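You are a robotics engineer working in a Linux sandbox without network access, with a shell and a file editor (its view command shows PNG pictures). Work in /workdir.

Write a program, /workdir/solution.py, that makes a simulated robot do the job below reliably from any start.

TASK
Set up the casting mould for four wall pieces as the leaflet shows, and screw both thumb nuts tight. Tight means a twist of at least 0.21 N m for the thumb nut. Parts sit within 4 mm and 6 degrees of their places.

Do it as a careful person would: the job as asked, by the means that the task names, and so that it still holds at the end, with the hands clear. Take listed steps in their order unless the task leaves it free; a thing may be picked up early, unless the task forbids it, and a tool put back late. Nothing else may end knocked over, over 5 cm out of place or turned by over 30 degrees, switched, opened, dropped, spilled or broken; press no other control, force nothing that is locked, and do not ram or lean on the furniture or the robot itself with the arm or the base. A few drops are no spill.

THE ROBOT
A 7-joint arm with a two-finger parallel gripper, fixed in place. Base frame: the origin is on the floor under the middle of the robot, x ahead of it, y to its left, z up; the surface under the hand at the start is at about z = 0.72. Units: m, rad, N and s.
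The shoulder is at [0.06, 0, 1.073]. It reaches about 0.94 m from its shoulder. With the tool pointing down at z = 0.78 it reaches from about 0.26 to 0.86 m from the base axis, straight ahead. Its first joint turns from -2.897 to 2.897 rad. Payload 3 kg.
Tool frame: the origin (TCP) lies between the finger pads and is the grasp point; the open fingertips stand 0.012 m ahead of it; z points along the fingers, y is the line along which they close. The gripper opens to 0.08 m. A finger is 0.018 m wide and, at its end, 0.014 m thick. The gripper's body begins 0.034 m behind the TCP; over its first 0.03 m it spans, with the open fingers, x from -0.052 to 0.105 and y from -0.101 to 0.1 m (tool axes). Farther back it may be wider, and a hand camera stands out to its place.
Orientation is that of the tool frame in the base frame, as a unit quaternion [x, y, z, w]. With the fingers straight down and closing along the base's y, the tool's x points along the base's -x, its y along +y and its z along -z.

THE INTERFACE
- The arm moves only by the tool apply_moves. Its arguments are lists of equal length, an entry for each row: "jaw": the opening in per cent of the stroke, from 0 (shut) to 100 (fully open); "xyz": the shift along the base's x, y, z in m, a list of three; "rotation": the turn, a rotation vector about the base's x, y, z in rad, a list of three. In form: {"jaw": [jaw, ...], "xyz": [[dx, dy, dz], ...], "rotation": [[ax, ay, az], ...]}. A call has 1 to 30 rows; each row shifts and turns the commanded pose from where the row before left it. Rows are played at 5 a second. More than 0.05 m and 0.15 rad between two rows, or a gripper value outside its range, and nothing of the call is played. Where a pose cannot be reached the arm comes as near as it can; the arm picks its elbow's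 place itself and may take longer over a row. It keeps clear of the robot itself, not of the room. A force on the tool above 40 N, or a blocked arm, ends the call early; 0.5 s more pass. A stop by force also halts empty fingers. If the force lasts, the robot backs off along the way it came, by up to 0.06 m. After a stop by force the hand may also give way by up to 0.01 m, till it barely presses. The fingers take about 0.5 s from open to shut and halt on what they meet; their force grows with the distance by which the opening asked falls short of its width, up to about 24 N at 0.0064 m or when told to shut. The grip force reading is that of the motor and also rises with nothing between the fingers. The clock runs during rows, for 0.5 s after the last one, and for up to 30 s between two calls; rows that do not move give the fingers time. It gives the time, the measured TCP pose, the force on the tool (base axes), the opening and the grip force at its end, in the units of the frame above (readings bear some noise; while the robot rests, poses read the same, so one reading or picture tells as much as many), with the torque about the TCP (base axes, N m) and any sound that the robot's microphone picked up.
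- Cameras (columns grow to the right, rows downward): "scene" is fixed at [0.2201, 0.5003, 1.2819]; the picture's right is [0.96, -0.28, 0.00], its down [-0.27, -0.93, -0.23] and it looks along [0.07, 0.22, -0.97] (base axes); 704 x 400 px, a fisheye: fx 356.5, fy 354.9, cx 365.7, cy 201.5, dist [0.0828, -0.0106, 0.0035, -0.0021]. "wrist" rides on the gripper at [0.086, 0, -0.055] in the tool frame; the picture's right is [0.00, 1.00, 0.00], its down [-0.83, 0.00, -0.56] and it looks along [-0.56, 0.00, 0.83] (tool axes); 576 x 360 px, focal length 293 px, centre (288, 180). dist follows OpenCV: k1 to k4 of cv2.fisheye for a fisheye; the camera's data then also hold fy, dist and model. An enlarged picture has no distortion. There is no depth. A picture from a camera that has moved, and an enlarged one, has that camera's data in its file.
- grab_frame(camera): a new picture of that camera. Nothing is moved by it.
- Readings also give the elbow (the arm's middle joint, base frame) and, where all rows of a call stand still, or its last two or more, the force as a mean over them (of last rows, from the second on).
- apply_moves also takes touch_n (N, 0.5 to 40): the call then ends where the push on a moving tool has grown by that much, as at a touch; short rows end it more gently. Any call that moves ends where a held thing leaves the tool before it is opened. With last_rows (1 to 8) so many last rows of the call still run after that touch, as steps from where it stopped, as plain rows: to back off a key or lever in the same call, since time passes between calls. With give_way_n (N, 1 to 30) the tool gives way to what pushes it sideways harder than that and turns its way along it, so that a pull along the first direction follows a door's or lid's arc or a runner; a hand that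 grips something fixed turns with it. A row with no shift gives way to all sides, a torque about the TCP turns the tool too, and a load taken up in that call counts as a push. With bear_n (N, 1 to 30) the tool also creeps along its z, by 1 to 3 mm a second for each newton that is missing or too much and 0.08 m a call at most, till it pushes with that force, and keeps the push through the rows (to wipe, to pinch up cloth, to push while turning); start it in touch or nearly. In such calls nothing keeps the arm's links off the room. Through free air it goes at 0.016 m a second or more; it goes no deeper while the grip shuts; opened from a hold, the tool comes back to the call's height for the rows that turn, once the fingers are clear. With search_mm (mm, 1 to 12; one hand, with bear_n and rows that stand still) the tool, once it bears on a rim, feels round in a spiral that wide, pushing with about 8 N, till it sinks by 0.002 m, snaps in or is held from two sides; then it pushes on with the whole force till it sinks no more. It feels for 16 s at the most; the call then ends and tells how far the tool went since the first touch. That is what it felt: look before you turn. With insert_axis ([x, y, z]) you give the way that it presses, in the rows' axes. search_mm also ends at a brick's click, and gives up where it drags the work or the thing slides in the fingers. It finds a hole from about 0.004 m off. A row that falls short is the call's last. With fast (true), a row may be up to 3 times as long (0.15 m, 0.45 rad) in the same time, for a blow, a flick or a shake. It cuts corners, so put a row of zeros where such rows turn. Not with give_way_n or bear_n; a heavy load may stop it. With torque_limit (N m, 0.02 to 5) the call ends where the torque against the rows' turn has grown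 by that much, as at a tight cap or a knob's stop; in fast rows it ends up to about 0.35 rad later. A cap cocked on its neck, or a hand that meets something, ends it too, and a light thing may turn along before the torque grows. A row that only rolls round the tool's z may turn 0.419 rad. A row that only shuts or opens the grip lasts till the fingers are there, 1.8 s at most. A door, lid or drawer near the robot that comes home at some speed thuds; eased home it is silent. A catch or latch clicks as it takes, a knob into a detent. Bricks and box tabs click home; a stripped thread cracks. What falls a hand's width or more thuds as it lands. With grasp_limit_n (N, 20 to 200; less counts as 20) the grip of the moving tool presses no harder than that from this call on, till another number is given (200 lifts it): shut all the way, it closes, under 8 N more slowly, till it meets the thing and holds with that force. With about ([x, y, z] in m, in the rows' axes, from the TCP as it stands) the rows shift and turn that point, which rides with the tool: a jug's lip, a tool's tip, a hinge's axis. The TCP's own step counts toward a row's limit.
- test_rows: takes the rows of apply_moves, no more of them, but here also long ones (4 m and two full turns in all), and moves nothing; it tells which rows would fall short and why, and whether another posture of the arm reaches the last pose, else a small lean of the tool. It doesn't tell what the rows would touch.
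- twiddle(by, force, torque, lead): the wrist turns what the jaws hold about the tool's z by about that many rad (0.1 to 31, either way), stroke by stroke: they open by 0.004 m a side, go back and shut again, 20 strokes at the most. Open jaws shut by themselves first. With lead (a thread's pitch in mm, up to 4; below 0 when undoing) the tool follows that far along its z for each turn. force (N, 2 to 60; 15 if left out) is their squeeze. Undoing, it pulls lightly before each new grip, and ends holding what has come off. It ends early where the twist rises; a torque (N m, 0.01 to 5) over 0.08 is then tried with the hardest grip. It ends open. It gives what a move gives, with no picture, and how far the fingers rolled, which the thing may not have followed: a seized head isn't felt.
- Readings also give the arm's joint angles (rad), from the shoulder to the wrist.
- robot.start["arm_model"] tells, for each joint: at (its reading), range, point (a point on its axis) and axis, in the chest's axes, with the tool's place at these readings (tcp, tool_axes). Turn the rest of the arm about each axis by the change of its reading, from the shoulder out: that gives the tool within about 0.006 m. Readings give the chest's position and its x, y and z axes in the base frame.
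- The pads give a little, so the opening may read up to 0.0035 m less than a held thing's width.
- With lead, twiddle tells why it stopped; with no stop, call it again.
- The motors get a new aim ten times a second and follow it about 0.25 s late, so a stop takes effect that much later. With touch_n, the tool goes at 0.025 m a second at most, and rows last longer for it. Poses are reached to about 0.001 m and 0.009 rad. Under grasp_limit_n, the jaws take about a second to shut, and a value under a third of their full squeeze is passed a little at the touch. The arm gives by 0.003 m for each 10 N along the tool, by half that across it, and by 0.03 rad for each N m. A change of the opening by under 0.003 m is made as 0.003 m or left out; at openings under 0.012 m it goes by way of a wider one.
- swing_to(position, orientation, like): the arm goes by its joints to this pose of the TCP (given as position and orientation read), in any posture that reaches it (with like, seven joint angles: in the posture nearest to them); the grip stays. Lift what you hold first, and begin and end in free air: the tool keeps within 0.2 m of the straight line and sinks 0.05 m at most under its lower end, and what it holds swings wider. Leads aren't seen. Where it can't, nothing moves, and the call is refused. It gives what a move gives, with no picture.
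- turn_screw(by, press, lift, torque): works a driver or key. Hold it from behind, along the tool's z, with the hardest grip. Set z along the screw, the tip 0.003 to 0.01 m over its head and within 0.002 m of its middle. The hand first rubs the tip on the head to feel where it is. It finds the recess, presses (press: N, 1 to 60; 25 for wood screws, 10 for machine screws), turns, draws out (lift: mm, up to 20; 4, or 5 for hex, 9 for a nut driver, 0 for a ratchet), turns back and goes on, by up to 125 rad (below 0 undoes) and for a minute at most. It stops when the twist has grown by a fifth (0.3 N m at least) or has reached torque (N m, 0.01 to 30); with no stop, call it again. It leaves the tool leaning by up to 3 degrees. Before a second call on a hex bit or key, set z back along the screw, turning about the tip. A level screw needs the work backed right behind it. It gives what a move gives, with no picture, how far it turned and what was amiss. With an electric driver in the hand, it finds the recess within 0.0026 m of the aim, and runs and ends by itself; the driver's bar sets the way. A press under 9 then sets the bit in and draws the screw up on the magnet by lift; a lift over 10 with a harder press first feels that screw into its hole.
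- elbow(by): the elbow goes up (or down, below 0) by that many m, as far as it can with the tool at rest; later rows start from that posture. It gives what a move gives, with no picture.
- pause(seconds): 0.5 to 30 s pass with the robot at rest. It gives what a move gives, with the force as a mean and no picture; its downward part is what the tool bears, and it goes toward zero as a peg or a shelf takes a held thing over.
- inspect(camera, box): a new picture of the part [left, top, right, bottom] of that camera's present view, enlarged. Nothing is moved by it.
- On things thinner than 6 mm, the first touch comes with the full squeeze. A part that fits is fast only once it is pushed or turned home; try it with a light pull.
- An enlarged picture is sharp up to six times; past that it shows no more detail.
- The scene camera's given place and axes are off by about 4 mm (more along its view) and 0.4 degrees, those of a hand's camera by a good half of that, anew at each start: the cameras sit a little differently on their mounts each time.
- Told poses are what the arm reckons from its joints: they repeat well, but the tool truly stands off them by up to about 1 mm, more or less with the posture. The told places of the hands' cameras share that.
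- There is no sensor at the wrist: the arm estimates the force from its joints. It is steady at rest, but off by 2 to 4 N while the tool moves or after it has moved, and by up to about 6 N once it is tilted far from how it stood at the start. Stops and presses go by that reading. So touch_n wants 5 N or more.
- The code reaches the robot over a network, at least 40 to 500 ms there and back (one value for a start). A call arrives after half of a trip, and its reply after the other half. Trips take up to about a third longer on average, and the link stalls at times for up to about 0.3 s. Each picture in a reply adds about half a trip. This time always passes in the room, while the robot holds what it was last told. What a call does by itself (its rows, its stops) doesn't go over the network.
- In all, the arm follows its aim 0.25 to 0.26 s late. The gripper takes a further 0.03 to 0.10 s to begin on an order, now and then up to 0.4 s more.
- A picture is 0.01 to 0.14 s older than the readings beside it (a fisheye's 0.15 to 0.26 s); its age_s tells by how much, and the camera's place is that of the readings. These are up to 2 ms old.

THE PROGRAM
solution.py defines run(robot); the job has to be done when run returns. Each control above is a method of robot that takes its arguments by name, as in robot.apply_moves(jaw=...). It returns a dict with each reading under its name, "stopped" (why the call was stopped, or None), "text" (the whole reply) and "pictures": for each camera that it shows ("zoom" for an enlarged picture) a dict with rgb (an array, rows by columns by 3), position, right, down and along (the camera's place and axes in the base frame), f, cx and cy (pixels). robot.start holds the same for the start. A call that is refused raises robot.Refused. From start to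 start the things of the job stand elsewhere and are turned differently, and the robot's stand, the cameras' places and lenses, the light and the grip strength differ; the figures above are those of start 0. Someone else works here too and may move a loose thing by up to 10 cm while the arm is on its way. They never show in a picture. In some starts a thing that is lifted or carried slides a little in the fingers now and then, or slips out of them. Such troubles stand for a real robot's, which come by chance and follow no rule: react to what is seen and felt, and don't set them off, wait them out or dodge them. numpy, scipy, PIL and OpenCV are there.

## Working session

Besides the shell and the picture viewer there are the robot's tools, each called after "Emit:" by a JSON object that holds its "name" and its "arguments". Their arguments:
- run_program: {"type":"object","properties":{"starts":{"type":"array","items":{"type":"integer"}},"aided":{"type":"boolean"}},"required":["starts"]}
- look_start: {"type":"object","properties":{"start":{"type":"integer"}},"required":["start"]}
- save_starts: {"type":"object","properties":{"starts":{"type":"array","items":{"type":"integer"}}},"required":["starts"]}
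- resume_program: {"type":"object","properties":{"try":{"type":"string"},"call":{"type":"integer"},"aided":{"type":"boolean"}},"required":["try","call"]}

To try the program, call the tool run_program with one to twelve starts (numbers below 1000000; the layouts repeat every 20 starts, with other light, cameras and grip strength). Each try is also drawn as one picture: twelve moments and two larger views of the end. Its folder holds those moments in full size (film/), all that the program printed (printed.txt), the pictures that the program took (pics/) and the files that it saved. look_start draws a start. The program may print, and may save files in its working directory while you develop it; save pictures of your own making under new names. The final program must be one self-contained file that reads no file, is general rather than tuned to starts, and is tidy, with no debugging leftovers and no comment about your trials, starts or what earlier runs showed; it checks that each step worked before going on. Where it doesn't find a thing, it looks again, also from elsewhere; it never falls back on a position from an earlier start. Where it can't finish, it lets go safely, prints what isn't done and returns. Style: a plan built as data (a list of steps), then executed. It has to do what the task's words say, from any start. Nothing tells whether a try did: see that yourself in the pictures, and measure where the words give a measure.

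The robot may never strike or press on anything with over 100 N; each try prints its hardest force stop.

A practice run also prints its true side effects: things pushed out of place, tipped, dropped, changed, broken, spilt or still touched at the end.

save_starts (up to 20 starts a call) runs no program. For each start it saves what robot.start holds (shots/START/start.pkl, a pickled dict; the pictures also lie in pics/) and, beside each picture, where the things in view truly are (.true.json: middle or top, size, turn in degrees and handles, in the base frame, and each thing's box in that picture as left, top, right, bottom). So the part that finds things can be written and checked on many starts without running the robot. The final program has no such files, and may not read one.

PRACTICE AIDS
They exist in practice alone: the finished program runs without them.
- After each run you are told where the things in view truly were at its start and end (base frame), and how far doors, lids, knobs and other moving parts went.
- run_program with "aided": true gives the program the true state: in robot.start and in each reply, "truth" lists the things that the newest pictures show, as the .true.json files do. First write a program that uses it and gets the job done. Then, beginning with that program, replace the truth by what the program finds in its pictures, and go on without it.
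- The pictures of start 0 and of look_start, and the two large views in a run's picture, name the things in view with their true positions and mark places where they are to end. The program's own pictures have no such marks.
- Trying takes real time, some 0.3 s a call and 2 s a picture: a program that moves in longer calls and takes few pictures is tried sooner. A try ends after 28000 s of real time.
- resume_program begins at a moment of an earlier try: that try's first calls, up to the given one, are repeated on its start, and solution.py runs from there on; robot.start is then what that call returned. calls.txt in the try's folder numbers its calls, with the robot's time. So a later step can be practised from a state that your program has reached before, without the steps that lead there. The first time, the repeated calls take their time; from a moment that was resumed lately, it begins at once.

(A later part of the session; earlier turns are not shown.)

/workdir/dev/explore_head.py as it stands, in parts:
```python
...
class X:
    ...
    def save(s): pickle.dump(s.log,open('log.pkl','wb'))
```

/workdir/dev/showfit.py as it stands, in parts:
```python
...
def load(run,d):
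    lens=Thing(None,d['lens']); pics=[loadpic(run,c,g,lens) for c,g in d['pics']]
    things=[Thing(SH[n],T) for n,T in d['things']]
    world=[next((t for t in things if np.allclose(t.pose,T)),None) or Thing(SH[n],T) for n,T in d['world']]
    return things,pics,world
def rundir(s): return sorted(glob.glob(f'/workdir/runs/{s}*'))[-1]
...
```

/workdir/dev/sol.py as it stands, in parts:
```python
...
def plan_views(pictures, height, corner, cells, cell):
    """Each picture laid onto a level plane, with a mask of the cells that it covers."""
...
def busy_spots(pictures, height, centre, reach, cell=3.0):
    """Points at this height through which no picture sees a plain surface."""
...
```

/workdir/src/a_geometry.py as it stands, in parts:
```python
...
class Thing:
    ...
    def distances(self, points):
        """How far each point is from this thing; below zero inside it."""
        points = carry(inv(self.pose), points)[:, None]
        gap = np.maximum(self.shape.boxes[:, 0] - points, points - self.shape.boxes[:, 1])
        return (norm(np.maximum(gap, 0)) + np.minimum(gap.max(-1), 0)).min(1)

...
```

```bash
cd /workdir && cat src/d_job.py
```

```text
# ---------------------------------------------------------------- the job

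@dataclass(frozen=True)
class Kind:
    """How a kind of part is handled."""
    width: float        # between the faces that the fingers take
    entry: float        # how far over its seat it first meets the mould
    ways: int           # in how many ways round it fits its seat
    holds: tuple        # where to take it, the best first: (along it, over its top, tilt of the tool)

    def grips(self):
        """Poses of the tool in the part's frame, with a price for each."""
        turns = max(self.ways, 2)
        return [(tool_pose((0, 0, 0), k * 2 * PI / turns) @ DOWN @ tool_pose((x, 0, z), 0, tilt), 0.25 * rank)
                for rank, (x, z, tilt) in enumerate(self.holds) for k in range(turns)]

    def places(self, seat):
        return [seat @ pose(rz=k * 2 * PI / self.ways) for k in range(self.ways)]


KINDS = {
    "side": Kind(12, 12, 1, ((0, -5, 0), (0, 0, 0), (-22, 2, 0), (22, 2, 0), (0, 0, 0.2), (0, 0, -0.2))),
    "plate": Kind(10, 50, 2, ((0, -3, 0), (0, -1, 0.2), (0, -1, -0.2))),
    "cage": Kind(12, 45, 2, ((0, -0.5, 0), (0, 1, 0.2), (0, 1, -0.2))),
    "bar": Kind(22, 21, 2, ((-36, 2, 0), (0, 2, 0), (-36, 4, 0.2), (-36, 4, -0.2), (36, 2, 0))),
    "nut": Kind(31, 3, 12, ((0, -1.5, 0), (0, 3, 0), (0, 0.5, 0.2), (0, 0.5, -0.2), (0, 1.5, 0.33),
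                            (0, 1.5, -0.4), (0, 2, -0.6))),
}
PICK_PLAY, RELEASE_PLAY = 12, 6          # how much wider than the part the fingers open
AWKWARD, IMPOSSIBLE = 3.0, 25.0          # costs of a grasp
NUT_SET, NUT_TIGHT = 99.5, 92.0          # the nut's top over the base: on the stud's tip, and on the bar
TORQUE = 0.3                             # N m


class Job:
    def __init__(self, robot):
        self.arm = Arm(robot)
        self.table = 720.0
        self.mould = []                  # the base, and what has been set into it
        self.stock = []                  # groups on the table: a holder with its parts, or a part alone
        self.scenery = []
        self.clutter = np.zeros((0, 3))
        self.held = self.grip = None     # the part in the fingers, and the tool's pose in its frame

    @property
    def base(self):
        return self.mould[0].pose

    def world(self, without=None):
        return [t for group in (self.mould, self.scenery, *self.stock) for t in group if t is not without]

    def group_of(self, part):
        return next(group for group in self.stock if part in group)

    def supply(self, name):
        return [t for group in self.stock for t in group if t.shape.name == name]

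    # ---- moving

    def room(self, thing, world):
        """The distance of a thing from the table and from all that stands on it."""
        least = carry(thing.pose, thing.shape.corners)[:, 2].min() - self.table
        close = self.clutter[norm(self.clutter - thing.pose[:3, 3]) < thing.shape.radius + 30]
        return min([least, 30.0, *thing.distances(close), *(thing.distance(t) for t in world)])

    def hand_room(self, tool, opening, world):
        return self.room(Thing(BODY, tool), world), self.room(Thing(fingers(round(opening)), tool), world)

    def strain(self, tool, opening, world):
        """How unwelcome a pose of the hand is: too near things, or near the arm's limits."""
        body, tips = self.hand_room(tool, opening, world)
        roll, span = abs(roll_of(tool)), stretch(tool)
        return (max(0, 1 - body / 20) ** 2 + max(0, 4 - body) + 2 * max(0, 1.2 - tips)
                + max(0, span - 660) / 40 + max(0, span - 708)
                + 0.05 * roll ** 2 + 200 * max(0, roll - ROLL_ROOM))

    def check_move(self, stopped):
        if self.held and self.arm.gap < KINDS[self.held.shape.name].width - 6:
            self.mislay()
        if stopped:
            raise Setback(f"a move was stopped: {stopped}")

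    def go(self, goal, step=40, **options):
        self.check_move(self.arm.move(goal, step, **options))

    def travel(self, goal):
        """Up, across at the lowest clear height, and down."""
        start, world = self.arm.aim, self.world()
        for height in self.table + np.array([190, 240, 290, 350]):
            a, b = (raised(T, max(0, height - T[2, 3])) for T in (start, goal))
            across = line(a, b, 40)
            movers = [Thing(BODY, T) for T in across]
            if self.held:
                movers += [Thing(self.held.shape, T @ inv(self.grip)) for T in across]
            if all(self.room(thing, world) > 12 for thing in movers):
                break
        self.check_move(self.arm.follow(line(start, a, 30) + across + line(b, goal, 30)))

    def vantage(self, point, distance, turns=(0,), tilts=(-0.3, 0.0)):
        """A pose from which the camera has the point in the middle of its free view."""
        options = []
        for turn, tilt in itertools.product(turns, tilts):
            tool = tool_pose((0, 0, 0), bearing(point) + turn, tilt)
            tool[:3, 3] = point - carry(tool @ MOUNT, [0, -0.06 * distance, distance])
            options.append(tool)
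        return min(options, key=lambda tool: self.strain(tool, 80, self.world()))

    # ---- finding things

    def overview(self, towards, radius=380, pitch=0.3):
        tool = tool_pose((0, 0, 0), towards, pitch - CAMERA_PITCH)
        eye = [SHOULDER[0] + radius * np.cos(towards), radius * np.sin(towards), self.table + 510]
        tool[:3, 3] = eye - (tool @ MOUNT)[:3, 3]
        self.travel(tool)
        return self.arm.look()[0]

    def sweep(self, shifted=0.0):
        """Pictures of the whole work area, from a zigzag of places."""
        bearings = bearing(self.base[:3, 3]) + shifted + np.linspace(-0.95, 0.95, 10)
        if bearing(self.arm.aim[:3, 3]) > bearings.mean():
            bearings = bearings[::-1]
        return [self.overview(b, *((330, 0.4), (510, 0.2))[k % 2]) for k, b in enumerate(bearings)]

    def find_base(self):
        self.arm.opening = 80
        self.go(raised(self.arm.aim, max(0, self.table + 380 - self.arm.aim[2, 3])))
        first = 0.6 * bearing(self.arm.aim[:3, 3])
        for radius in (380, 520):
            for towards in sorted(np.radians(np.arange(-90, 91, 30)), key=lambda b: abs(b - first)):
                picture = self.overview(towards, radius)
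                score, at = search(kit("base"), [picture], self.table, picture.told[:3, 3], 560,
                                   np.arange(0, PI, 0.035), 2.5)[0]
                if score > 0.68 and 300 < norm(at[:2, 3]) < 900:
                    self.mould = kit("base", at if at[:2, 1] @ at[:2, 3] > 0 else at @ pose(rz=PI))
                    return
        raise Trouble("the mould's base is not in sight")

    def calibrate(self, views):
        """Finds the base's pose and the error of the camera's mount from views of the base."""
        marks = []
        for pictures in views:
            copy = [Thing(BASE, self.base)]
            if pictures[0].shows(copy[0].points(), []).mean() > 0.7:
                scan(copy, pictures[:1], copy, x=(20, 2), y=(20, 2), z=(9, 3), rz=(0.03, 0.015))
                if fit(copy, pictures, copy, (3, 3, 3, 0.01, 0.01, 0.02), (2.5, 1.5, 1, 0.6)) > 0.6:
                    marks += marks_of(copy, pictures, copy, 0.6)
        score = fit(self.mould, [p for pictures in views for p in pictures], self.mould, (10, 10, 2, 0, 0, 0.1),
                    (20, 8, 3, 1), (4, 4, 5, 0.008, 0.008, 0.008), marks)
        if score < 0.65:
            raise Setback("the views of the base don't agree")
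        self.table = self.base[2, 3] - BASE_HEIGHT

    def survey(self):
        """Finds the base, calibrates the camera on it, and maps the table."""
        self.stock, self.scenery = [], []
        self.find_base()
        views, points = [], self.mould[0].points()
        halves = [points[BASE.points[:, 0] < 0], points[BASE.points[:, 0] > 0]]
        for turn, tilt in ((-PI / 2, -0.5), (-PI / 2, 0), (0, 0), (PI / 2, 0), (PI / 2, -0.5)):
            self.travel(self.vantage(self.base[:3, 3] + [0, 0, 20], 270, [0.8 * turn], [tilt]))
            views.append(self.arm.look(*halves))
        pictures = self.sweep()
        self.calibrate(views + [[p] for p in pictures])
        self.find_leaflet(pictures)
        for name, count in (("plate", 1), ("cage", 1), ("side", 1), ("bar", 1), ("nut", 2)):
            for _ in range(count):
                group = self.discover(kit(name), pictures) or self.discover(kit(name), self.sweep(0.1))
                if not group:
                    raise Trouble(f"a {name} is not in sight")
                self.stock.append(group)
        spots = busy_spots(pictures, self.table + 40, self.base[:3, 3], 700)
        for thing in self.world():
            spots = spots[thing.distances(spots) > 48]
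        self.clutter = np.concatenate([spots + [0, 0, up] for up in (0, 28, 56)])

    def find_leaflet(self, pictures):
        score, at = search(kit("leaflet")[:1], pictures, self.table, carry(self.base, [0, 220, 0]), 220,
                           yaw_of(self.base) + np.arange(-0.5, 0.5, 0.01), 2.5)[0]
        if score > 0.6:
            self.scenery = kit("leaflet", at)
            scan(self.scenery, pictures, [], x=(60, 3), y=(3, 3))
            fit(self.scenery, pictures, [], (10, 3, 0, 0, 0, 0.02), (5, 3))

    def discover(self, model, pictures, centre=None, reach=600, yaws=np.arange(0, PI, 0.035)):
        """Looks for a group, modelled about the origin, at places that nothing else has. Returns it or None."""
        small = model[0].shape is NUT
        centre = self.base[:3, 3] if centre is None else centre
        world, best, least = self.world(), None, 0.55
        for score, at in search(model, pictures, self.table, centre, reach, [0, PI / 12] if small else yaws,
                                1.5 if small or reach < 300 else 2.5, 8):
            group = [Thing(t.shape, at @ t.pose) for t in model]
            if score < (0.55 if small else 0.22) or any(group[0].distance(t) < -2 for t in world):
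                continue
            borne = fit(group, pictures, world + group, (4, 4, 0, 0, 0, 0.05), (4, 2.5, 1.5))
            if borne > least:
                best, least = group, borne + 0.08
        return best

    def relocate(self, group, pictures, reach, yaws):
        """Finds a known group again, wherever it has got to within reach."""
        foot = pose(*group[0].pose[:2, 3], self.table, rz=yaw_of(group[0].pose))
        self.stock.remove(group)
        found = self.discover([Thing(t.shape, inv(foot) @ t.pose) for t in group], pictures, foot[:3, 3],
                              reach, yaw_of(foot) + yaws)
        self.stock.append(group)
        if found:
            shift(group, found[0].pose @ inv(group[0].pose))
        return bool(found)

    def sight(self, group):
        """Looks where the group stands now: from close by, then from farther off, then everywhere."""
        middle = np.r_[group[0].pose[:2, 3], group[-1].pose[2, 3]]
        self.arm.opening = 80
        self.travel(self.vantage(middle, 300))
        pictures = self.arm.look()
        if self.relocate(group, pictures, 130, np.arange(-0.6, 0.61, 0.03)):
            return
        pictures = []
        for turn in (-0.8, 0.8):
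            self.travel(self.vantage(middle, 420, [turn]))
            pictures += self.arm.look()
        everyway = np.arange(-PI, PI, 0.035)
        if not (self.relocate(group, pictures, 250, everyway) or self.relocate(group, self.sweep(), 600, everyway)):
            raise Setback(f"the {group[-1].shape.name} is not in sight")

    def pinpoint(self, part):
        """Measures a part from just over it. Tells whether it is there."""
        group, world = self.group_of(part), self.world()
        pictures = self.arm.look(part.points())
        scan(group, pictures[:1], world, x=(6, 1.5), y=(6, 1.5), rz=(0.04, 0.02))
        fit(group, pictures, world, (3, 3, 0.7, 0, 0, 0.1))
        return fit([part], pictures, world, (1, 1, 0.5, 0.01, 0.005, 0.01), (1.2, 0.8, 0.6)) > 0.4

    # ---- taking and putting down

    def release_height(self, place, grip, kind, world):
        """How far over its seat a part has to be let go for the hand to keep clear."""
        for height in range(0, 31):
            body, tips = self.hand_room(raised(place, height) @ grip, kind.width + RELEASE_PLAY, world)
            if body > 2.5 and tips > 0.8:
                break
        return height

    def best_place(self, kind, places, grip, world):
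        """Of places that come to the same, the one that suits the hand: (cost, place, release height)."""
        options = []
        for place in sorted(places, key=lambda p: abs(roll_of(p @ grip)))[:5]:
            height = self.release_height(place, grip, kind, world)
            cost = self.strain(raised(place, height) @ grip, kind.width + RELEASE_PLAY, world) + 0.05 * height
            options.append((cost, place, height))
        return min(options, key=lambda option: option[0])

    def best_grip(self, part, places=(), world=None, upright=False):
        """The grip that suits the part where it is and where it is to go: (cost, grip)."""
        kind = KINDS[part.shape.name]
        world = self.world(part) if world is None else world
        options = sorted(((price + self.strain(part.pose @ grip, kind.width + PICK_PLAY, world), grip)
                          for grip, price in kind.grips() if not upright or grip[2, 2] < -0.999),
                         key=lambda option: option[0])
        best = options[0] if not places else (np.inf, None)
        for cost, grip in options if places else ():
            if cost < best[0]:
                cost += self.best_place(kind, places, grip, world)[0]
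                best = min(best, (cost, grip), key=lambda option: option[0])
        return best

    def take(self, part, places=(), upright=False):
        """Grips a part that has just been sighted, and lifts it."""
        kind = KINDS[part.shape.name]
        cost, grip = self.best_grip(part, places, upright=upright)
        if cost > IMPOSSIBLE:
            raise Setback(f"there is no room to take the {part.shape.name}")
        self.arm.opening = kind.width + PICK_PLAY
        sighted = part.pose
        self.travel(raised(part.pose @ grip, 28))
        if not self.pinpoint(part) or norm((part.pose - sighted)[:3, 3]) > 8:
            raise Setback(f"the {part.shape.name} is not where it was")
        self.go(raised(part.pose @ grip, 22), 10)
        self.arm.settle(raised(part.pose @ grip, 22))
        self.go(raised(self.arm.aim, -22), 4, touch_n=10)
        self.arm.grip(0)
        if abs(self.arm.gap - kind.width + 1.2) > 3.5:
            self.arm.grip(kind.width + PICK_PLAY)
            raise Setback(f"the fingers have missed the {part.shape.name}")
        group = self.group_of(part)
        group.remove(part)
        self.stock = [g for g in self.stock if g]
        self.held, self.grip = part, inv(part.pose) @ self.arm.pose
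        self.go(raised(self.arm.aim, 65), 12)

    def feel(self, pictures):
        """Measures how the held part sits in the fingers."""
        part, tool = self.held, pictures[0].tool
        part.pose = tool @ inv(self.grip)
        scan([part], pictures[1:], [part], x=(6, 1), z=(6, 1), ry=(0.12, 0.02))
        score = fit([part], pictures[1:], [part], (3, 1, 3, 0.005, 0.08, 0.01))
        self.grip = inv(part.pose) @ tool
        return score

    def look_at_held(self):
        self.held.pose = self.arm.pose @ inv(self.grip)
        pictures = self.arm.look(self.held.points())
        if self.feel(pictures) < 0.35:
            raise Setback(f"the {self.held.shape.name} doesn't sit right in the fingers")
        return pictures

    def let_go(self):
        part, self.held = self.held, None
        part.pose = self.arm.pose @ inv(self.grip)
        self.arm.grip(KINDS[part.shape.name].width + RELEASE_PLAY)
        return part

    def mislay(self):
        raise Trouble(f"the {self.held.shape.name} has slipped out")

    def finished_world(self, without):
        """The table as it will be when the bar and the nuts are due."""
        parts = [Thing(KITS[step.part][-1][0], self.base @ step.seat) for step in PLAN if step.action == "set_in"]
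        return (self.mould[:1] + self.scenery + [t for t in parts if t.shape is not without.shape]
                + [group[0] for group in self.stock if group[0] is not without])

    def free_spot(self, part):
        """A pose on the table, within the area that the kit takes up, where the part is easy to take."""
        now, later = self.world(part), self.finished_world(part)
        outline = cv2.convexHull(np.concatenate([self.area, part.points()[:, :2]]).astype(np.float32))
        spots = []
        for x, y in itertools.product(range(-360, 361, 20), range(-220, 101, 20)):
            spot = self.base @ pose(x, y, KITS[part.shape.name][0][1][2, 3] - BASE_HEIGHT)
            if all(cv2.pointPolygonTest(outline, (float(u), float(v)), True) > -5
                   for u, v, _ in carry(spot, part.shape.corners[::2])):
                spots.append(spot)
        best = np.inf, None
        for spot in sorted(spots, key=lambda s: norm((s - part.pose)[:3, 3])):
            there = Thing(part.shape, raised(spot, 40))
            if min(Thing(part.shape, spot).distance(t) for t in now) > 25 and self.room(there, []) > 25:
                cost = self.best_grip(Thing(part.shape, spot), world=later + now, upright=True)[0]
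                best = min(best, (cost, spot), key=lambda option: option[0])
                if cost < 0.4:
                    break
        return best[1]

    def put_down(self, spot):
        """Lays the held part on the table."""
        kind = KINDS[self.held.shape.name]
        self.look_at_held()
        _, place, _ = self.best_place(kind, kind.places(spot), self.grip, self.world())
        self.travel(raised(place, 15) @ self.grip)
        self.check_move(self.arm.move(raised(place, 0.5) @ self.grip, 2.5, touch_n=10) and None)
        part = self.let_go()
        part.pose = place
        self.stock.append([part])
        self.go(raised(self.arm.aim, 40), 12)

    def move_aside(self, part):
        spot = self.free_spot(part)
        if spot is not None:
            self.take(part, KINDS[part.shape.name].places(spot))
            self.put_down(spot)

    # ---- the steps

    def map_table(self, step):
        self.survey()
        self.area = np.concatenate([t.points()[:, :2] for t in self.world() if t not in self.scenery])

    def make_room(self, step):
        """Lays a part elsewhere if the hand couldn't take it once the mould stands."""
        if self.held:
            self.put_down(self.free_spot(self.held))
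        for part in self.supply(step.part):
            if self.best_grip(part, world=self.finished_world(part), upright=True)[0] > AWKWARD:
                self.sight(self.group_of(part))
                self.move_aside(part)

    def fetch(self, step):
        kind = KINDS[step.part]
        upright = step.part == "nut"
        places = kind.places(self.base @ step.seat)
        supply = self.supply(step.part)
        if not supply:
            raise Trouble(f"no {step.part} is left")
        part = min(supply, key=lambda p: self.best_grip(p, places, upright=upright)[0])
        self.sight(self.group_of(part))
        if upright and self.best_grip(part, upright=True)[0] > self.best_grip(part)[0] + AWKWARD:
            self.move_aside(part)
            self.sight(self.group_of(part))
        self.take(part, places, upright)

    def align(self, seat, kind):
        """Brings the held part right over its seat. Returns its place in the base's frame."""
        _, place, _ = self.best_place(kind, kind.places(self.base @ seat), self.grip, self.world())
        seat = inv(self.base) @ place
        goal = raised(place, kind.entry + 14) @ self.grip
        if near(self.arm.aim, goal, 60, 0.3):
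            self.go(raised(self.arm.aim, max(0, (goal - self.arm.aim)[2, 3])), 8)
            self.go(goal, 8)
        else:
            self.travel(goal)
        for _ in range(4):
            pictures = self.look_at_held()
            world = self.world() + [self.held]
            scan(self.mould, pictures[:1], world, x=(3, 1), y=(3, 1))
            if fit(self.mould, pictures, world, (1.5, 1.5, 1, 0.002, 0.002, 0.006)) < 0.45:
                raise Setback("the mould doesn't look as it should")
            goal = raised(self.base @ seat, kind.entry + 7) @ self.grip
            close = near(raised(goal, (self.arm.pose - goal)[2, 3]), self.arm.pose, 2.5, 0.03)
            self.go(goal, 6)
            self.arm.settle(goal)
            if close:
                return seat
        raise Setback(f"the {self.held.shape.name} doesn't come to rest over its seat")

    def lower(self, seat, height):
        """Lowers the held part till it touches or is this high over its seat. Returns how far it fell short."""
        goal = raised(self.base @ seat, height) @ self.grip
        for _ in range(2):
            stopped = self.arm.move(raised(self.arm.aim, (goal - self.arm.pose)[2, 3]), 3, touch_n=10)
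            self.check_move(None)
            short = (self.arm.pose - goal)[2, 3]
            if not stopped or short < 1.5:
                break
        return short

    def offset_from_seat(self, part, seat):
        """Looks at a part in the mould. Returns its pose relative to its seat, or None if it isn't there."""
        part.pose = self.base @ seat
        world = self.world(part) + [part]
        pictures = self.arm.look(part.points())
        rest = [t for t in self.mould if t is not part]
        fit(rest, pictures, world, (1.5, 1.5, 1, 0.002, 0.002, 0.006))
        part.pose = raised(self.base @ seat, 12)
        scan([part], pictures, world, x=(2, 1), y=(2, 1), z=(14, 1))
        if fit([part], pictures, world, (1.5, 1.5, 3, 0.02, 0.02, 0.2 if part.shape is NUT else 0.02)) < 0.4:
            return None
        return inv(self.base @ seat) @ part.pose

    def set_in(self, step):
        """Fetches a part, sets it into the mould and sees that it sits."""
        kind = KINDS[step.part]
        if not self.held:
            self.fetch(step)
        seat = self.align(step.seat, kind)
        height = self.release_height(self.base @ seat, self.grip, kind, self.world()) + 0.3
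        if self.lower(seat, height) > 2:
            raise Setback(f"the {step.part} doesn't go in")
        part = self.let_go()
        self.go(raised(self.arm.aim, 55 - height), 10)
        offset = self.offset_from_seat(part, seat)
        if offset is None or not near(offset, np.eye(4), 2.5, 0.06):
            raise Trouble(f"the {step.part} doesn't sit")
        part.pose = self.base @ seat
        self.mould.append(part)

    def screw_on(self, step):
        """Fetches a nut, sets it on its stud and screws it tight."""
        kind = KINDS["nut"]
        if not self.held:
            self.fetch(step)
        seat = self.align(step.seat, kind)
        if self.lower(seat, 0) > 3:
            raise Setback("the nut doesn't go on")
        nut, self.held = self.held, None
        for _ in range(6):
            reply = self.arm.twiddle(by=25, force=20, torque=TORQUE, lead=1.25)
            if "rose to the torque" in reply["text"]:
                break
        self.go(raised(self.arm.aim, 40), 10)
        seat = raised(seat, NUT_TIGHT - NUT_SET)
        offset = self.offset_from_seat(nut, seat)
        if offset is None or norm(offset[:3, 3]) > 2:
            raise Trouble("the nut doesn't sit")
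        self.mould.append(nut)

    def withdraw(self, step):
        self.travel(self.vantage(self.base[:3, 3] + [0, 0, 50], 320))


@dataclass(frozen=True, eq=False)
class Step:
    words: str
    action: str
    part: str = ""
    seat: np.ndarray = None              # in the base's frame


PLAN = [
    Step("find the kit", "map_table"),
    Step("lay the clamp bar ready", "make_room", "bar"),
    Step("lay the thumb nuts ready", "make_room", "nut"),
    Step("set the far side into its slot", "set_in", "side", pose(0, SLOT_Y, 50, rz=PI)),
    Step("set the near side into its slot", "set_in", "side", pose(0, -SLOT_Y, 50)),
    *(Step(f"set plate {n} into its grooves", "set_in", "plate", pose(x, 0, 50) @ ACROSS)
      for n, x in enumerate((0, -36, 36, -72, 72), 1)),
    *(Step(f"hang cage {n} in its notches", "set_in", "cage", pose(x, 0, 64) @ ACROSS)
      for n, x in enumerate((-54, -18, 18, 54), 1)),
    Step("lay the clamp bar on the studs", "set_in", "bar", pose(0, 0, 76)),
    Step("screw the left thumb nut tight", "screw_on", "nut", pose(-STUD_X, 0, NUT_SET)),
    Step("screw the right thumb nut tight", "screw_on", "nut", pose(STUD_X, 0, NUT_SET)),
    Step("take the hand away", "withdraw"),
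]
GOES = 6


def perform(job, step):
    for _ in range(GOES):
        try:
            return getattr(job, step.action)(step)
        except Setback as setback:
            print(f"{step.words}: {setback}")
    raise Trouble(f"{GOES} goes have failed")


def run(robot):
    job = Job(robot)
    for number, step in enumerate(PLAN):
        try:
            perform(job, step)
        except (Trouble, robot.Refused) as trouble:
            print(f"Stopped, as {trouble}. Not done: {'; '.join(s.words for s in PLAN[number:])}.")
            return
    print("The mould is set up and both thumb nuts are tight.")
```

```bash
cd /workdir && cat dev/z_log.py dev/showfit.py dev/util.py dev/build.sh dev/mk.sh; ls runs; ls runs/012_start0 | head; ls runs/012_start0/film; ls start0/pics
```

```text
# ======== development logging
import sys, time, pickle, traceback
_log=open('log.txt','w'); _calls=[0]; _dumps=[]
def _w(*a): print(f'[{_calls[0]}]',*a,file=_log,flush=True)
def _p6(T): return ' '.join(f'{v:.1f}' for v in T[:3,3])+' / '+' '.join(f'{v:.1f}' for v in np.degrees(turn_of(T)))
class _Robot:
    def __init__(s,r): s._r=r; s.start=r.start; s.Refused=r.Refused
    def __getattr__(s,n):
        f=getattr(s._r,n)
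        def g(**k):
            r=f(**k); _calls[0]+=1
            for p in (r.get('pictures') or {}).values(): p['call']=_calls[0]
            if n not in('grab_frame','inspect'):
                extra=[l for l in r['text'].split('\n') if l.split(':')[0] not in('clock','position','orientation','wrist_force','mean force','torque','finger_gap','grasp_force','joint angles','elbow','chest position','chest axes') and 'joints allow' not in l]
                _w('   ',n,len(k.get('jaw',[])),{a:b for a,b in k.items() if a not in('jaw','xyz','rotation')} or '',f"t{r.get('clock')}",r.get('position'),'F',r.get('wrist_force'),'T',r.get('torque'),'gap',r.get('finger_gap'),r.get('grasp_force'),' | '.join(extra))
            return r
        return g
_Pinit=Picture.__init__
def _pi(s,data,gap,lens): _Pinit(s,data,gap,lens); s.call=data.get('call'); s.gap=gap
Picture.__init__=_pi
_fit=fit
def fit(things,pictures,world,*a,**k):
    before=things[0].pose; s=_fit(things,pictures,world,*a,**k); who=sys._getframe(1).f_code.co_name
    if who not in('calibrate',) or len(pictures)>3:
        _w('  fit',who,things[0].shape.name,len(things),f'{s:.2f}','at',_p6(things[0].pose),'d',_p6(inv(before)@things[0].pose))
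        _dumps.append(dict(who=who,score=s,call=_calls[0],lens=pictures[0].lens.pose,pics=[(p.call,p.gap) for p in pictures],before=before,things=[(t.shape.name,t.pose) for t in things],world=[(t.shape.name,t.pose) for t in world]))
    return s
def _trace(cls,name,show):
    f=getattr(cls,name)
    def g(s,*a,**k):
        t=time.process_time(); r=f(s,*a,**k); _w(' ',name,show(s,a,r),f'({time.process_time()-t:.1f}s)'); return r
    setattr(cls,name,g)
_trace(Job,'calibrate',lambda s,a,r:_p6(s.base)+' lens '+_p6(s.arm.lens.pose))
_trace(Job,'best_grip',lambda s,a,r:f'{a[0].shape.name} {r[0]:.2f} '+(_p6(r[1]@DOWN) if r[1] is not None else ''))
_trace(Job,'feel',lambda s,a,r:f'{s.held.shape.name} {r:.2f} grip '+_p6(s.grip@DOWN))
_trace(Job,'lower',lambda s,a,r:f'height {a[1]} short {r:.1f}')
_trace(Job,'offset_from_seat',lambda s,a,r:'None' if r is None else _p6(r))
_trace(Job,'free_spot',lambda s,a,r:'None' if r is None else _p6(inv(s.base)@r))
_trace(Arm,'settle',lambda s,a,r:_p6(inv(a[0])@s.pose))
_perform=perform
def perform(job,step): _w('STEP',step.words); return _perform(job,step)
_print=print
def print(*a,**k):
    if 'file' not in k: _print(f'[{_calls[0]}]','!!',*a,file=_log,flush=True); _print(f'[{_calls[0]}]',*a)
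    else: _print(*a,**k)
_run=run
def run(robot):
    t=time.time()
    try: _run(_Robot(robot))
    finally: pickle.dump(_dumps,open('fits.pkl','wb')); _w('real',time.time()-t,'cpu',time.process_time())
from util import *
import json,glob
from PIL import Image
SH={s.name:s for k in KITS.values() for s,p in k}
def loadpic(run,call,gap,lens):
    f=glob.glob(f'{run}/pics/{call:03d}_*.png')[0]; d=json.load(open(f[:-4]+'.json')); d['rgb']=np.array(Image.open(f).convert('RGB'))
    return Picture(d,gap,lens)
def load(run,d):
    lens=Thing(None,d['lens']); pics=[loadpic(run,c,g,lens) for c,g in d['pics']]
    things=[Thing(SH[n],T) for n,T in d['things']]
    world=[next((t for t in things if np.allclose(t.pose,T)),None) or Thing(SH[n],T) for n,T in d['world']]
    return things,pics,world
def rundir(s): return sorted(glob.glob(f'/workdir/runs/{s}*'))[-1]
if __name__=='__main__':
    run=rundir(sys.argv[1]); D=pickle.load(open(run+'/fits.pkl','rb')); ims=[];lab=[]
    for a in sys.argv[2:]:
        c,_,who=a.partition(':')
        for d in D:
            if d['call']==int(c) and who in d['who']+d['things'][0][0]:
                things,pics,world=load(run,d)
                for p in pics[-2:]:
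                    im=p.rgb.astype(np.uint8).copy()
                    for m in marks_of(things,[p],world,1.5):
                        for (u,v),miss in zip(p.project(carry(things[0].pose,m.points)),m.misses):
                            cv2.circle(im,(int(round(u)),int(round(v))),1,(0,255,0) if miss<1 else (255,0,0),-1)
                    ims.append(im);lab.append(f"{c} {d['who']} {d['things'][0][0]} {d['score']:.2f}")
    sheet(ims,'/tmp/s.png',min(3,len(ims)) if len(ims)!=4 else 2,lab)
import sys,pickle,numpy as np,cv2
sys.path.insert(0,'/workdir/dev')
from sol import *
from sheet import sheet
np.set_printoptions(precision=2,suppress=True,linewidth=180)
def logp(n): return f'/workdir/runs/00{8 if n<10 else 9}_start{n}/log.pkl'
def truths(L):
    T=[]
    for t,p,r,tr in L:
        for o in tr or []:
            if not any(o['name']==q['name'] and np.linalg.norm(np.subtract(o['centre'],q['centre']))<0.004 for q in T): T.append(o)
    return T
def draw(pic,things,world=None,col=(0,255,0),im=None):
    im=pic.rgb.astype(np.uint8).copy() if im is None else im
    for t in things:
        P=t.points(); s=pic.shows(P,things if world is None else world)
        for u,v in pic.project(P[s]): im[int(round(v)),int(round(u))]=col
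    return im
def p6(T): return np.r_[T[:3,3],np.degrees(turn_of(T))]
#!/bin/sh
cd /workdir; cat src/[a-y]_*.py > ${1:-dev/sol.py}
#!/bin/sh
cd /workdir; dev/build.sh; cat dev/sol.py dev/z_log.py > solution.py; python -m pyflakes dev/sol.py 2>/dev/null; python -c "import sys; sys.path.insert(0,'dev'); import sol"
002_start1
003_start3
004_start0
005_start0
006_start0
007_start0
008_start0
008_start1
008_start2
008_start3
008_start4
008_start5
008_start6
008_start7
008_start8
008_start9
009_start10
009_start11
009_start12
009_start13
009_start14
009_start15
009_start16
009_start17
009_start18
009_start19
010_start0
010_start6
011_start0
011_start16
011_start4
011_start6
011_start8
011_start9
012_start0
calls.txt
film
film.png
fits.pkl
log.txt
pics
printed.txt
solution.py
00_0s.png
01_17s.png
02_37s.png
03_53s.png
04_95s.png
05_119s.png
06_134s.png
07_164s.png
08_197s.png
09_235s.png
10_282s.png
11_318s.png
000_scene.json
000_scene.png
000_wrist.json
000_wrist.png
```

View /workdir/start0/pics/000_scene.png

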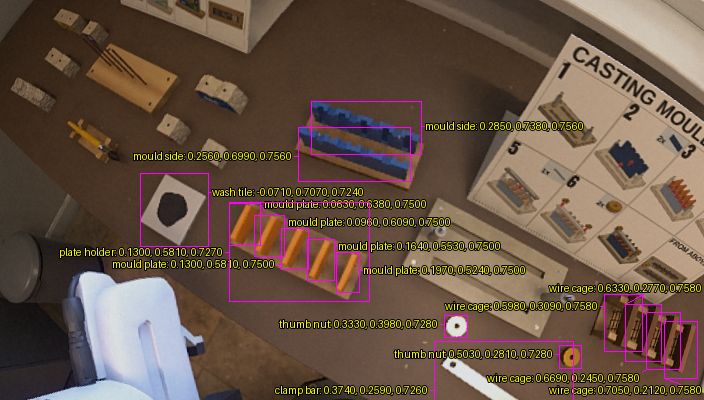

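```bash
cd /workdir && grep -v apply_moves runs/012_start0/log.txt | grep -v "fit discover" | cut -c1-170 | tail -90; cd dev && ./build.sh && python showfit.py 012 181:plate
```

```text
[52]   settle 0.3 0.2 -0.8 / 0.5 -0.2 0.2 (0.0s)
[57]   fit feel bar 1 0.97 at 371.4 260.6 796.1 / 1.1 -0.2 127.0 d -0.0 0.1 -0.2 / 0.0 -0.6 0.0
[57]   feel bar 0.97 grip 35.6 -0.0 2.0 / -0.4 0.5 -0.2 (0.0s)
[61] STEP lay the thumb nuts ready
[61]   best_grip nut 7.60 0.0 0.0 -1.5 / 0.0 -0.0 30.0 (0.2s)
[63]   best_grip nut 11.70 -0.0 -0.0 3.0 / 0.0 -0.0 60.0 (0.2s)
[63]   best_grip nut 0.60 -0.0 0.0 -1.5 / 0.0 -0.0 180.0 (0.2s)
[63]   best_grip nut 0.17 0.0 0.0 -1.5 / 0.0 -0.0 90.0 (0.2s)
[63]   free_spot 140.0 -140.0 -4.0 / 0.0 -0.0 0.0 (0.7s)
[63]   best_grip nut 0.08 0.0 0.0 -1.5 / 0.0 -0.0 90.0 (0.9s)
[66]   fit pinpoint nut 1 0.79 at 332.0 397.8 736.6 / 0.0 -0.0 -3.9 d -0.0 -0.2 0.7 / 0.0 0.0 -1.4
[66]   fit pinpoint nut 1 0.79 at 332.0 397.9 736.5 / 0.2 -0.0 -3.9 d -0.0 0.1 -0.1 / 0.2 0.0 -0.0
[70]   settle -0.2 -0.6 -0.0 / -0.3 0.0 0.1 (0.0s)
[75]   fit feel nut 1 0.75 at 331.8 398.1 801.7 / 0.2 0.0 -4.2 d 0.0 0.4 -0.6 / -0.1 0.0 -0.2
[75]   feel nut 0.75 grip 0.2 -0.6 -2.0 / 0.1 0.3 90.2 (0.0s)
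[79]   best_grip nut 7.64 0.0 0.0 -1.5 / 0.0 -0.0 30.0 (0.2s)
[81]   best_grip nut 0.14 0.0 0.0 -1.5 / 0.0 -0.0 90.0 (0.1s)
[81]   free_spot 200.0 -140.0 -4.0 / 0.0 -0.0 0.0 (0.2s)
[81]   best_grip nut 0.22 -0.0 0.0 -1.5 / 0.0 -0.0 150.0 (1.0s)
[84]   fit pinpoint nut 1 0.73 at 410.3 269.1 736.3 / 0.0 -0.0 6.8 d 1.0 -0.2 0.4 / 0.0 -0.0 4.3
[84]   fit pinpoint nut 1 0.73 at 410.3 269.1 736.3 / 0.0 -0.0 6.9 d 0.0 -0.0 0.0 / 0.0 -0.0 0.0
[85]   settle 0.0 0.2 0.4 / -0.2 -0.1 -0.1 (0.0s)
[90]   fit feel nut 1 0.74 at 409.9 268.9 801.2 / 0.0 -0.6 7.1 d 0.7 -0.4 0.4 / -0.1 -0.6 0.3
[90]   feel nut 0.74 grip 0.1 0.3 -1.8 / 1.0 0.2 149.8 (0.0s)
[94] STEP set the far side into its slot
[94]   best_grip side 1.16 0.0 0.0 -5.0 / 0.0 -0.0 0.0 (0.1s)
[94]   best_grip side 0.76 -0.0 0.0 -5.0 / 0.0 -0.0 180.0 (0.1s)
[96]   best_grip side 0.76 -0.0 0.0 -5.0 / 0.0 -0.0 180.0 (0.1s)
[99]   fit pinpoint side holder 3 0.95 at 270.0 718.3 720.5 / -0.0 -0.0 143.4 d -0.0 0.1 0.6 / -0.0 -0.0 0.1
[99]   fit pinpoint side 1 0.97 at 255.8 699.0 787.7 / 0.2 -0.1 -36.6 d 0.1 -0.0 0.2 / 0.2 -0.1 -0.0
[103]   settle 0.1 -0.2 -0.0 / -0.2 -0.2 0.0 (0.0s)
[110]   fit feel side 1 0.97 at 430.7 487.9 815.2 / -0.7 0.1 135.0 d 0.2 -0.1 -0.1 / 0.0 -0.9 -0.1
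[110]   feel side 0.97 grip 0.4 0.3 -4.9 / 0.1 -0.3 -180.0 (0.1s)
[110]   fit align base 1 0.93 at 410.2 466.3 740.0 / 0.1 0.0 -45.0 d -0.3 0.0 0.1 / 0.1 0.1 0.0
[114]   settle 0.5 -0.6 0.5 / -0.2 -0.1 -0.1 (0.0s)
[115]   lower height 0.3 short 0.3 (0.0s)
[119]   fit offset_from_seat base 1 0.99 at 410.0 466.4 739.9 / 0.2 0.1 -45.0 d -0.2 -0.1 -0.1 / 0.1 0.0 -0.0
[119]   fit offset_from_seat side 1 0.97 at 432.2 488.1 789.9 / -0.2 -0.1 135.0 d -0.3 -0.1 -0.1 / 0.0 0.2 0.0
[119]   offset_from_seat -0.2 -0.2 -0.1 / 0.0 0.2 0.0 (0.3s)
[119] STEP set the near side into its slot
[119]   best_grip side 1.46 0.0 0.0 -5.0 / 0.0 -0.0 0.0 (0.1s)
[121]   best_grip side 1.45 0.0 0.0 -5.0 / 0.0 -0.0 0.0 (0.1s)
[124]   fit pinpoint side holder 2 0.93 at 269.9 718.2 720.0 / -0.0 -0.0 143.4 d -0.1 -0.1 -0.4 / -0.0 -0.0 0.0
[124]   fit pinpoint side 1 0.95 at 284.3 737.3 787.5 / 0.0 -0.1 143.4 d -0.2 0.0 0.4 / -0.0 -0.0 0.0
[125]   settle -0.6 -0.1 -0.2 / -0.3 0.1 0.2 (0.0s)
[132]   fit feel side 1 0.97 at 387.1 443.8 815.6 / -0.2 0.0 -44.8 d 0.7 0.5 0.1 / -0.1 -1.2 -0.1
[132]   feel side 0.97 grip 0.8 -0.2 -4.9 / 0.3 0.2 0.1 (0.1s)
[132]   fit align base 2 0.94 at 410.3 466.5 740.0 / 0.2 -0.0 -45.0 d 0.2 0.3 0.1 / 0.1 -0.1 -0.0
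[134]   settle 0.1 -0.0 -0.6 / -0.1 0.1 0.2 (0.0s)
[135]   lower height 0.3 short 0.3 (0.0s)
[139]   fit offset_from_seat base 2 0.94 at 410.4 466.6 740.0 / 0.2 -0.1 -45.0 d -0.0 0.1 -0.1 / 0.0 -0.0 -0.0
[139]   fit offset_from_seat side 1 0.97 at 388.2 444.7 790.1 / -0.3 0.0 -45.1 d -0.2 0.0 0.3 / -0.5 -0.1 -0.1
[139]   offset_from_seat -0.2 0.1 0.3 / -0.5 -0.1 -0.1 (0.3s)
[139] STEP set plate 1 into its grooves
[139]   best_grip plate 2.20 -0.0 0.0 -3.0 / 0.0 -0.0 180.0 (0.5s)
[139]   best_grip plate 2.21 -0.0 0.0 -3.0 / 0.0 -0.0 180.0 (0.5s)
[139]   best_grip plate 2.22 -0.0 0.0 -3.0 / 0.0 -0.0 180.0 (0.5s)
[139]   best_grip plate 2.23 -0.0 0.0 -3.0 / 0.0 -0.0 180.0 (0.5s)
[139]   best_grip plate 11.67 -0.0 0.0 -3.0 / 0.0 -0.0 180.0 (0.2s)
[141]   best_grip plate 2.20 -0.0 0.0 -3.0 / 0.0 -0.0 180.0 (0.6s)
[144]   fit pinpoint plate holder 6 0.94 at 129.3 580.9 720.4 / 0.0 -0.0 140.0 d -0.2 0.3 0.6 / -0.0 -0.0 0.0
[144]   fit pinpoint plate 1 0.99 at 196.5 524.1 775.6 / 0.0 0.1 -130.0 d 0.2 0.0 0.2 / -0.1 0.0 -0.0
[146]   settle 0.2 -0.1 0.3 / -0.0 -0.0 -0.1 (0.0s)
[152]   fit feel plate 1 0.97 at 409.5 466.0 853.7 / 0.4 -0.6 -135.5 d 1.9 -0.2 1.2 / 0.5 -0.1 -0.2
[152]   feel plate 0.97 grip -0.1 0.4 -3.4 / 0.2 0.8 179.8 (0.1s)
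[152]   fit align base 3 0.91 at 409.9 466.6 739.9 / 0.1 0.1 -45.1 d -0.3 -0.3 -0.1 / -0.2 0.1 -0.0
[155]   settle 0.2 0.1 0.1 / 0.0 -0.2 0.0 (0.0s)
[156]   lower height 8.3 short -0.6 (0.0s)
[160]   fit offset_from_seat base 3 0.90 at 409.9 466.6 740.3 / 0.0 0.1 -45.0 d -0.1 -0.0 0.4 / -0.0 -0.0 0.0
[160]   fit offset_from_seat plate 1 0.97 at 409.3 465.9 792.4 / -1.0 -0.5 -135.1 d 1.9 0.1 3.1 / 0.1 -0.9 -0.1
[160]   offset_from_seat 0.9 0.1 2.1 / 0.1 -0.9 -0.1 (0.4s)
[160] STEP set plate 2 into its grooves
[160]   best_grip plate 2.21 -0.0 0.0 -3.0 / 0.0 -0.0 180.0 (0.6s)
[160]   best_grip plate 2.22 -0.0 0.0 -3.0 / 0.0 -0.0 180.0 (0.6s)
[160]   best_grip plate 2.23 -0.0 0.0 -3.0 / 0.0 -0.0 180.0 (0.6s)
[160]   best_grip plate 12.32 -0.0 0.0 -3.0 / 0.0 -0.0 180.0 (0.2s)
[162]   best_grip plate 2.21 -0.0 0.0 -3.0 / 0.0 -0.0 180.0 (0.6s)
[165]   fit pinpoint plate holder 5 0.90 at 129.3 581.0 720.2 / 0.0 -0.0 139.9 d 0.1 0.1 -0.2 / -0.0 -0.0 -0.1
[165]   fit pinpoint plate 1 0.95 at 162.8 552.4 775.4 / -0.0 0.1 -130.1 d 0.3 0.0 0.2 / -0.1 0.0 0.1
[169]   settle 1.0 0.0 -0.4 / -0.2 -0.1 -0.1 (0.0s)
[175]   fit feel plate 1 0.95 at 383.6 491.9 854.2 / 0.2 -0.4 -135.0 d 5.5 -0.7 6.2 / 0.6 3.5 0.0
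[175]   feel plate 0.95 grip 0.6 0.3 -3.4 / -0.1 -1.2 -179.9 (0.1s)
[175]   fit align base 4 0.89 at 410.0 466.6 740.2 / 0.0 0.1 -45.0 d 0.1 0.1 -0.2 / -0.0 0.0 0.0
[176]   settle 0.3 -0.6 0.1 / 0.1 0.1 0.0 (0.0s)
[177]   lower height 7.3 short 0.6 (0.0s)
[181]   fit offset_from_seat base 4 0.89 at 409.9 466.5 740.3 / -0.0 0.1 -45.0 d 0.0 -0.2 0.2 / 0.0 -0.1 -0.0
[181]   fit offset_from_seat plate 1 0.93 at 383.1 490.5 792.9 / -1.0 -0.5 -135.0 d 2.0 0.1 2.5 / 0.1 -0.8 0.0
[181]   offset_from_seat 2.0 0.1 2.5 / 0.1 -0.8 0.0 (0.4s)
[181] !! Stopped, as the plate doesn't sit. Not done: set plate 2 into its grooves; set plate 3 into its grooves; set plate 4 into its grooves; set plate 5 into its groov
[181] real 255.75009274482727 cpu 46.84513031Traceback (most recent call last):
  File "/workdir/dev/showfit.py", line 20, in <module>
    things,pics,world=load(run,d)
                      ~~~~^^^^^^^
  File "/workdir/dev/showfit.py", line 9, in load
    lens=Thing(None,d['lens']); pics=[loadpic(run,c,g,lens) for c,g in d['pics']]
                                      ~~~~~~~^^^^^^^^^^^^^^
  File "/workdir/dev/showfit.py", line 6, in loadpic
    f=glob.glob(f'{run}/pics/{call:03d}_*.png')[0]; d=json.load(open(f[:-4]+'.json')); d['rgb']=np.array(Image.open(f).convert('RGB'))
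      ~~~~~~~~~~~~~~~~~~~~~~~~~~~~~~~~~~~~~~~~~^^^
IndexError: list index out of range
```

View /workdir/runs/012_start0/film.png

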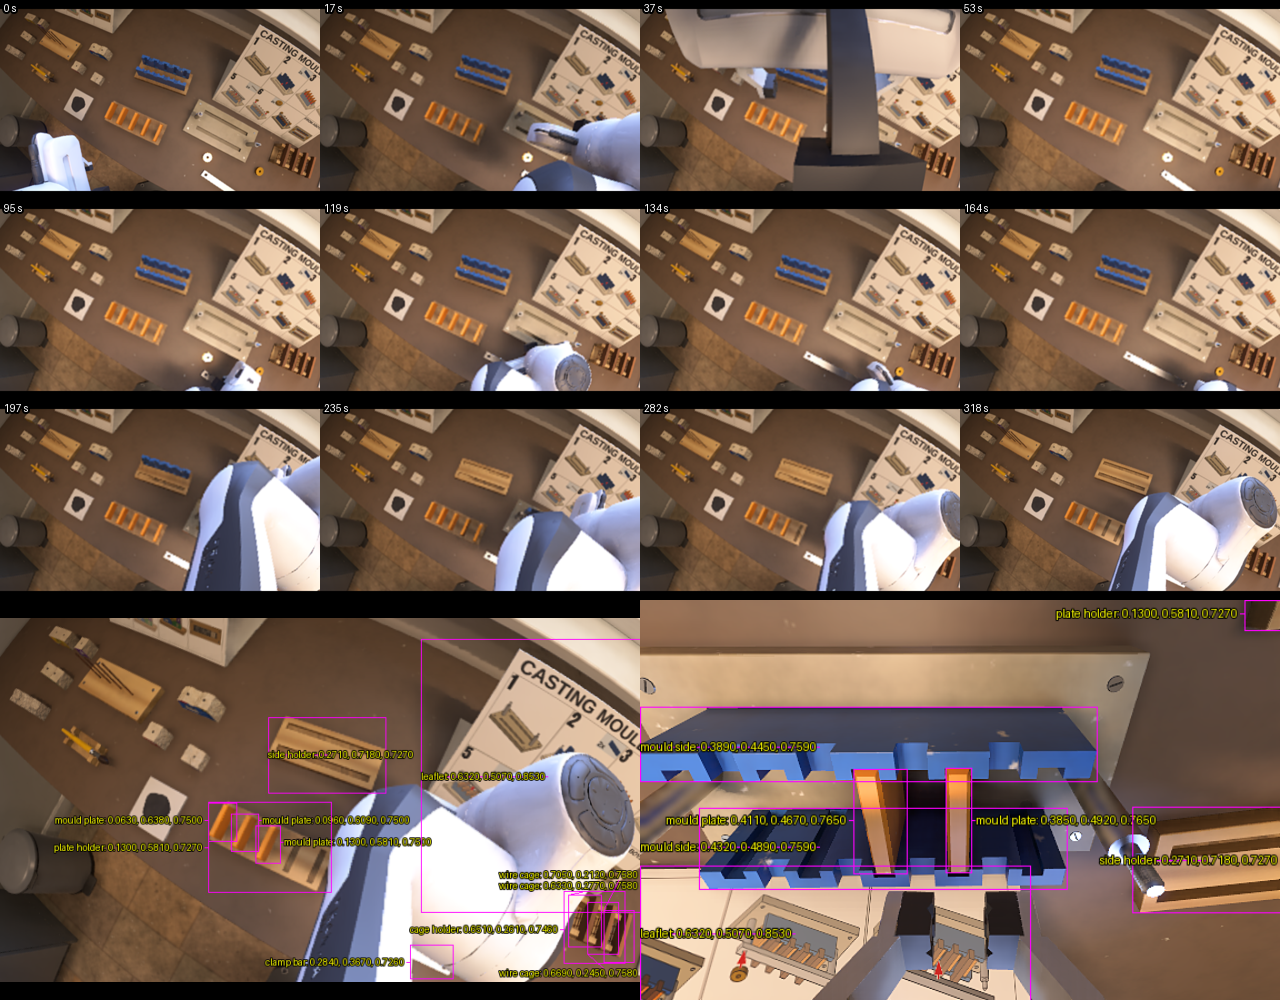

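```bash
cd /workdir && ls runs/012_start0/pics | grep png | tail -12; ls runs/012_start0/pics | grep -c png; tail -8 runs/012_start0/calls.txt | cut -c1-200; grep -c "grab_frame\|inspect" runs/012_start0/calls.txt; cat runs/012_start0/pics/$(ls runs/012_start0/pics | grep json | tail -1)
```

```text
171_zoom.png
179_wrist.png
180_zoom.png
188_wrist.png
189_zoom.png
191_wrist.png
193_wrist.png
194_zoom.png
204_wrist.png
205_zoom.png
211_wrist.png
212_zoom.png
71
174 308.3 s grab_frame
175 308.4 s inspect
176 310.1 s apply_moves
177 314.3 s apply_moves
178 315.7 s apply_moves
179 317.5 s apply_moves
180 317.6 s grab_frame
181 317.7 s inspect
69
{"position": [0.3243, 0.4297, 0.8968], "right": [-0.7083, 0.7057, 0.0159], "down": [0.5897, 0.5791, 0.563], "along": [0.3881, 0.4082, -0.8263], "f": 645.9, "cx": 293.0, "cy": 184.5, "age_s": 0.051}
```

```bash
cd /workdir/dev && python - <<'E'
import re
s=open('showfit.py').read()
s=s.replace("""    f=glob.glob(f'{run}/pics/{call:03d}_*.png')[0]; d=""","""    calls=[int(l.split()[0]) for l in open(run+'/calls.txt') if l.split()[-1] in('grab_frame','inspect')]
    files=sorted((f for f in glob.glob(f'{run}/pics/*.png') if not f.split('/')[-1].startswith('000')),key=lambda f:int(f.split('/')[-1].split('_')[0]))
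    f=files[calls.index(call)]; d=""")
open('showfit.py','w').write(s)
E
python showfit.py 012 181:plate 160:plate
```

```text
(no output)
```

View /tmp/s.png

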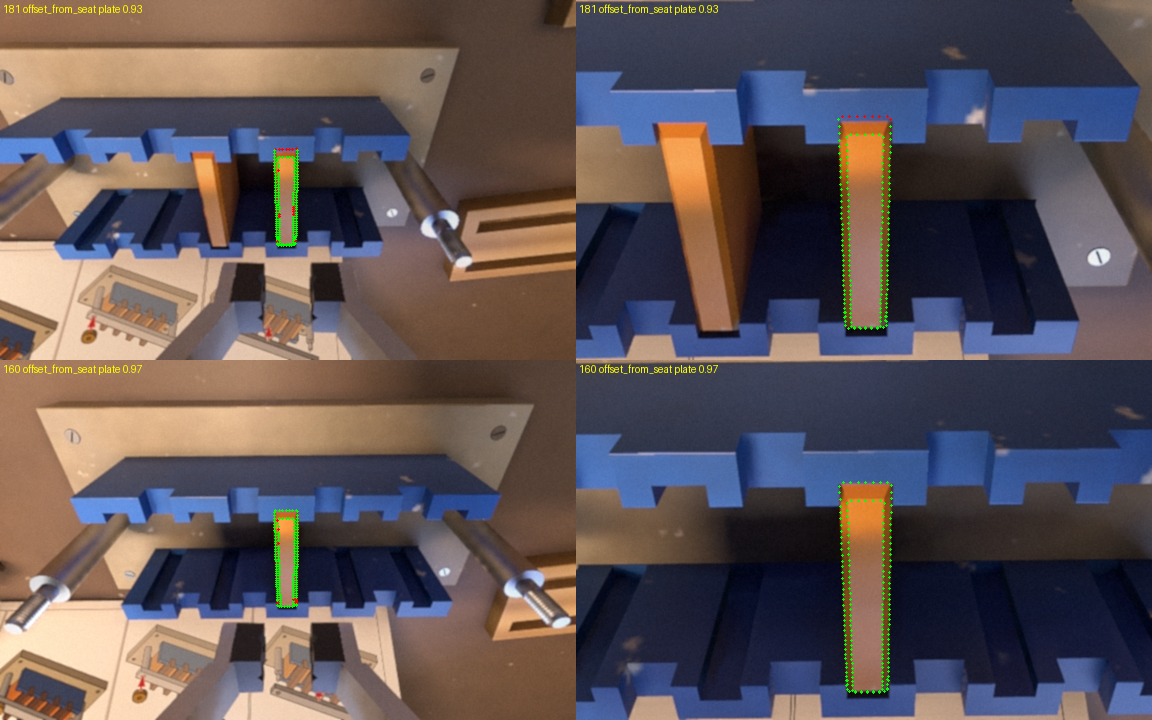

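```bash
cd /workdir/dev && cat > t_clut.py <<'E'
from showfit import *
run=rundir(sys.argv[1]); D=pickle.load(open(run+'/fits.pkl','rb'))
d=[d for d in D if d['who']=='discover'][0]
things,pics,world=load(run,d)
base=world[0].pose
last=[d for d in D if d['who']=='discover' and d['call']==[e for e in D if e['who']=='discover'][0]['call']][-1]
things,_,world=load(run,last)
spots=busy_spots(pics,760,base[:3,3],700)
allsp=spots
for t in world: spots=spots[t.distances(spots)>48]
im=np.zeros((700,700,3),np.float32);n=np.zeros((700,700,1))
corner=base[:2,3]-700
for image,c in plan_views(pics,725,corner,[700,700],2.0): im+=image*c[...,None]; n+=c[...,None]
im=(im/np.maximum(n,1)).astype(np.uint8)
for S,col in((allsp,(0,255,0)),(spots,(255,0,0))):
    for p in S: cv2.circle(im,tuple(((p[:2]-corner)/2).astype(int)),1,col,-1)
Image.fromarray(im[::-1]).save('/tmp/s.png')
E
python t_clut.py 012
```

```text
(no output)
```

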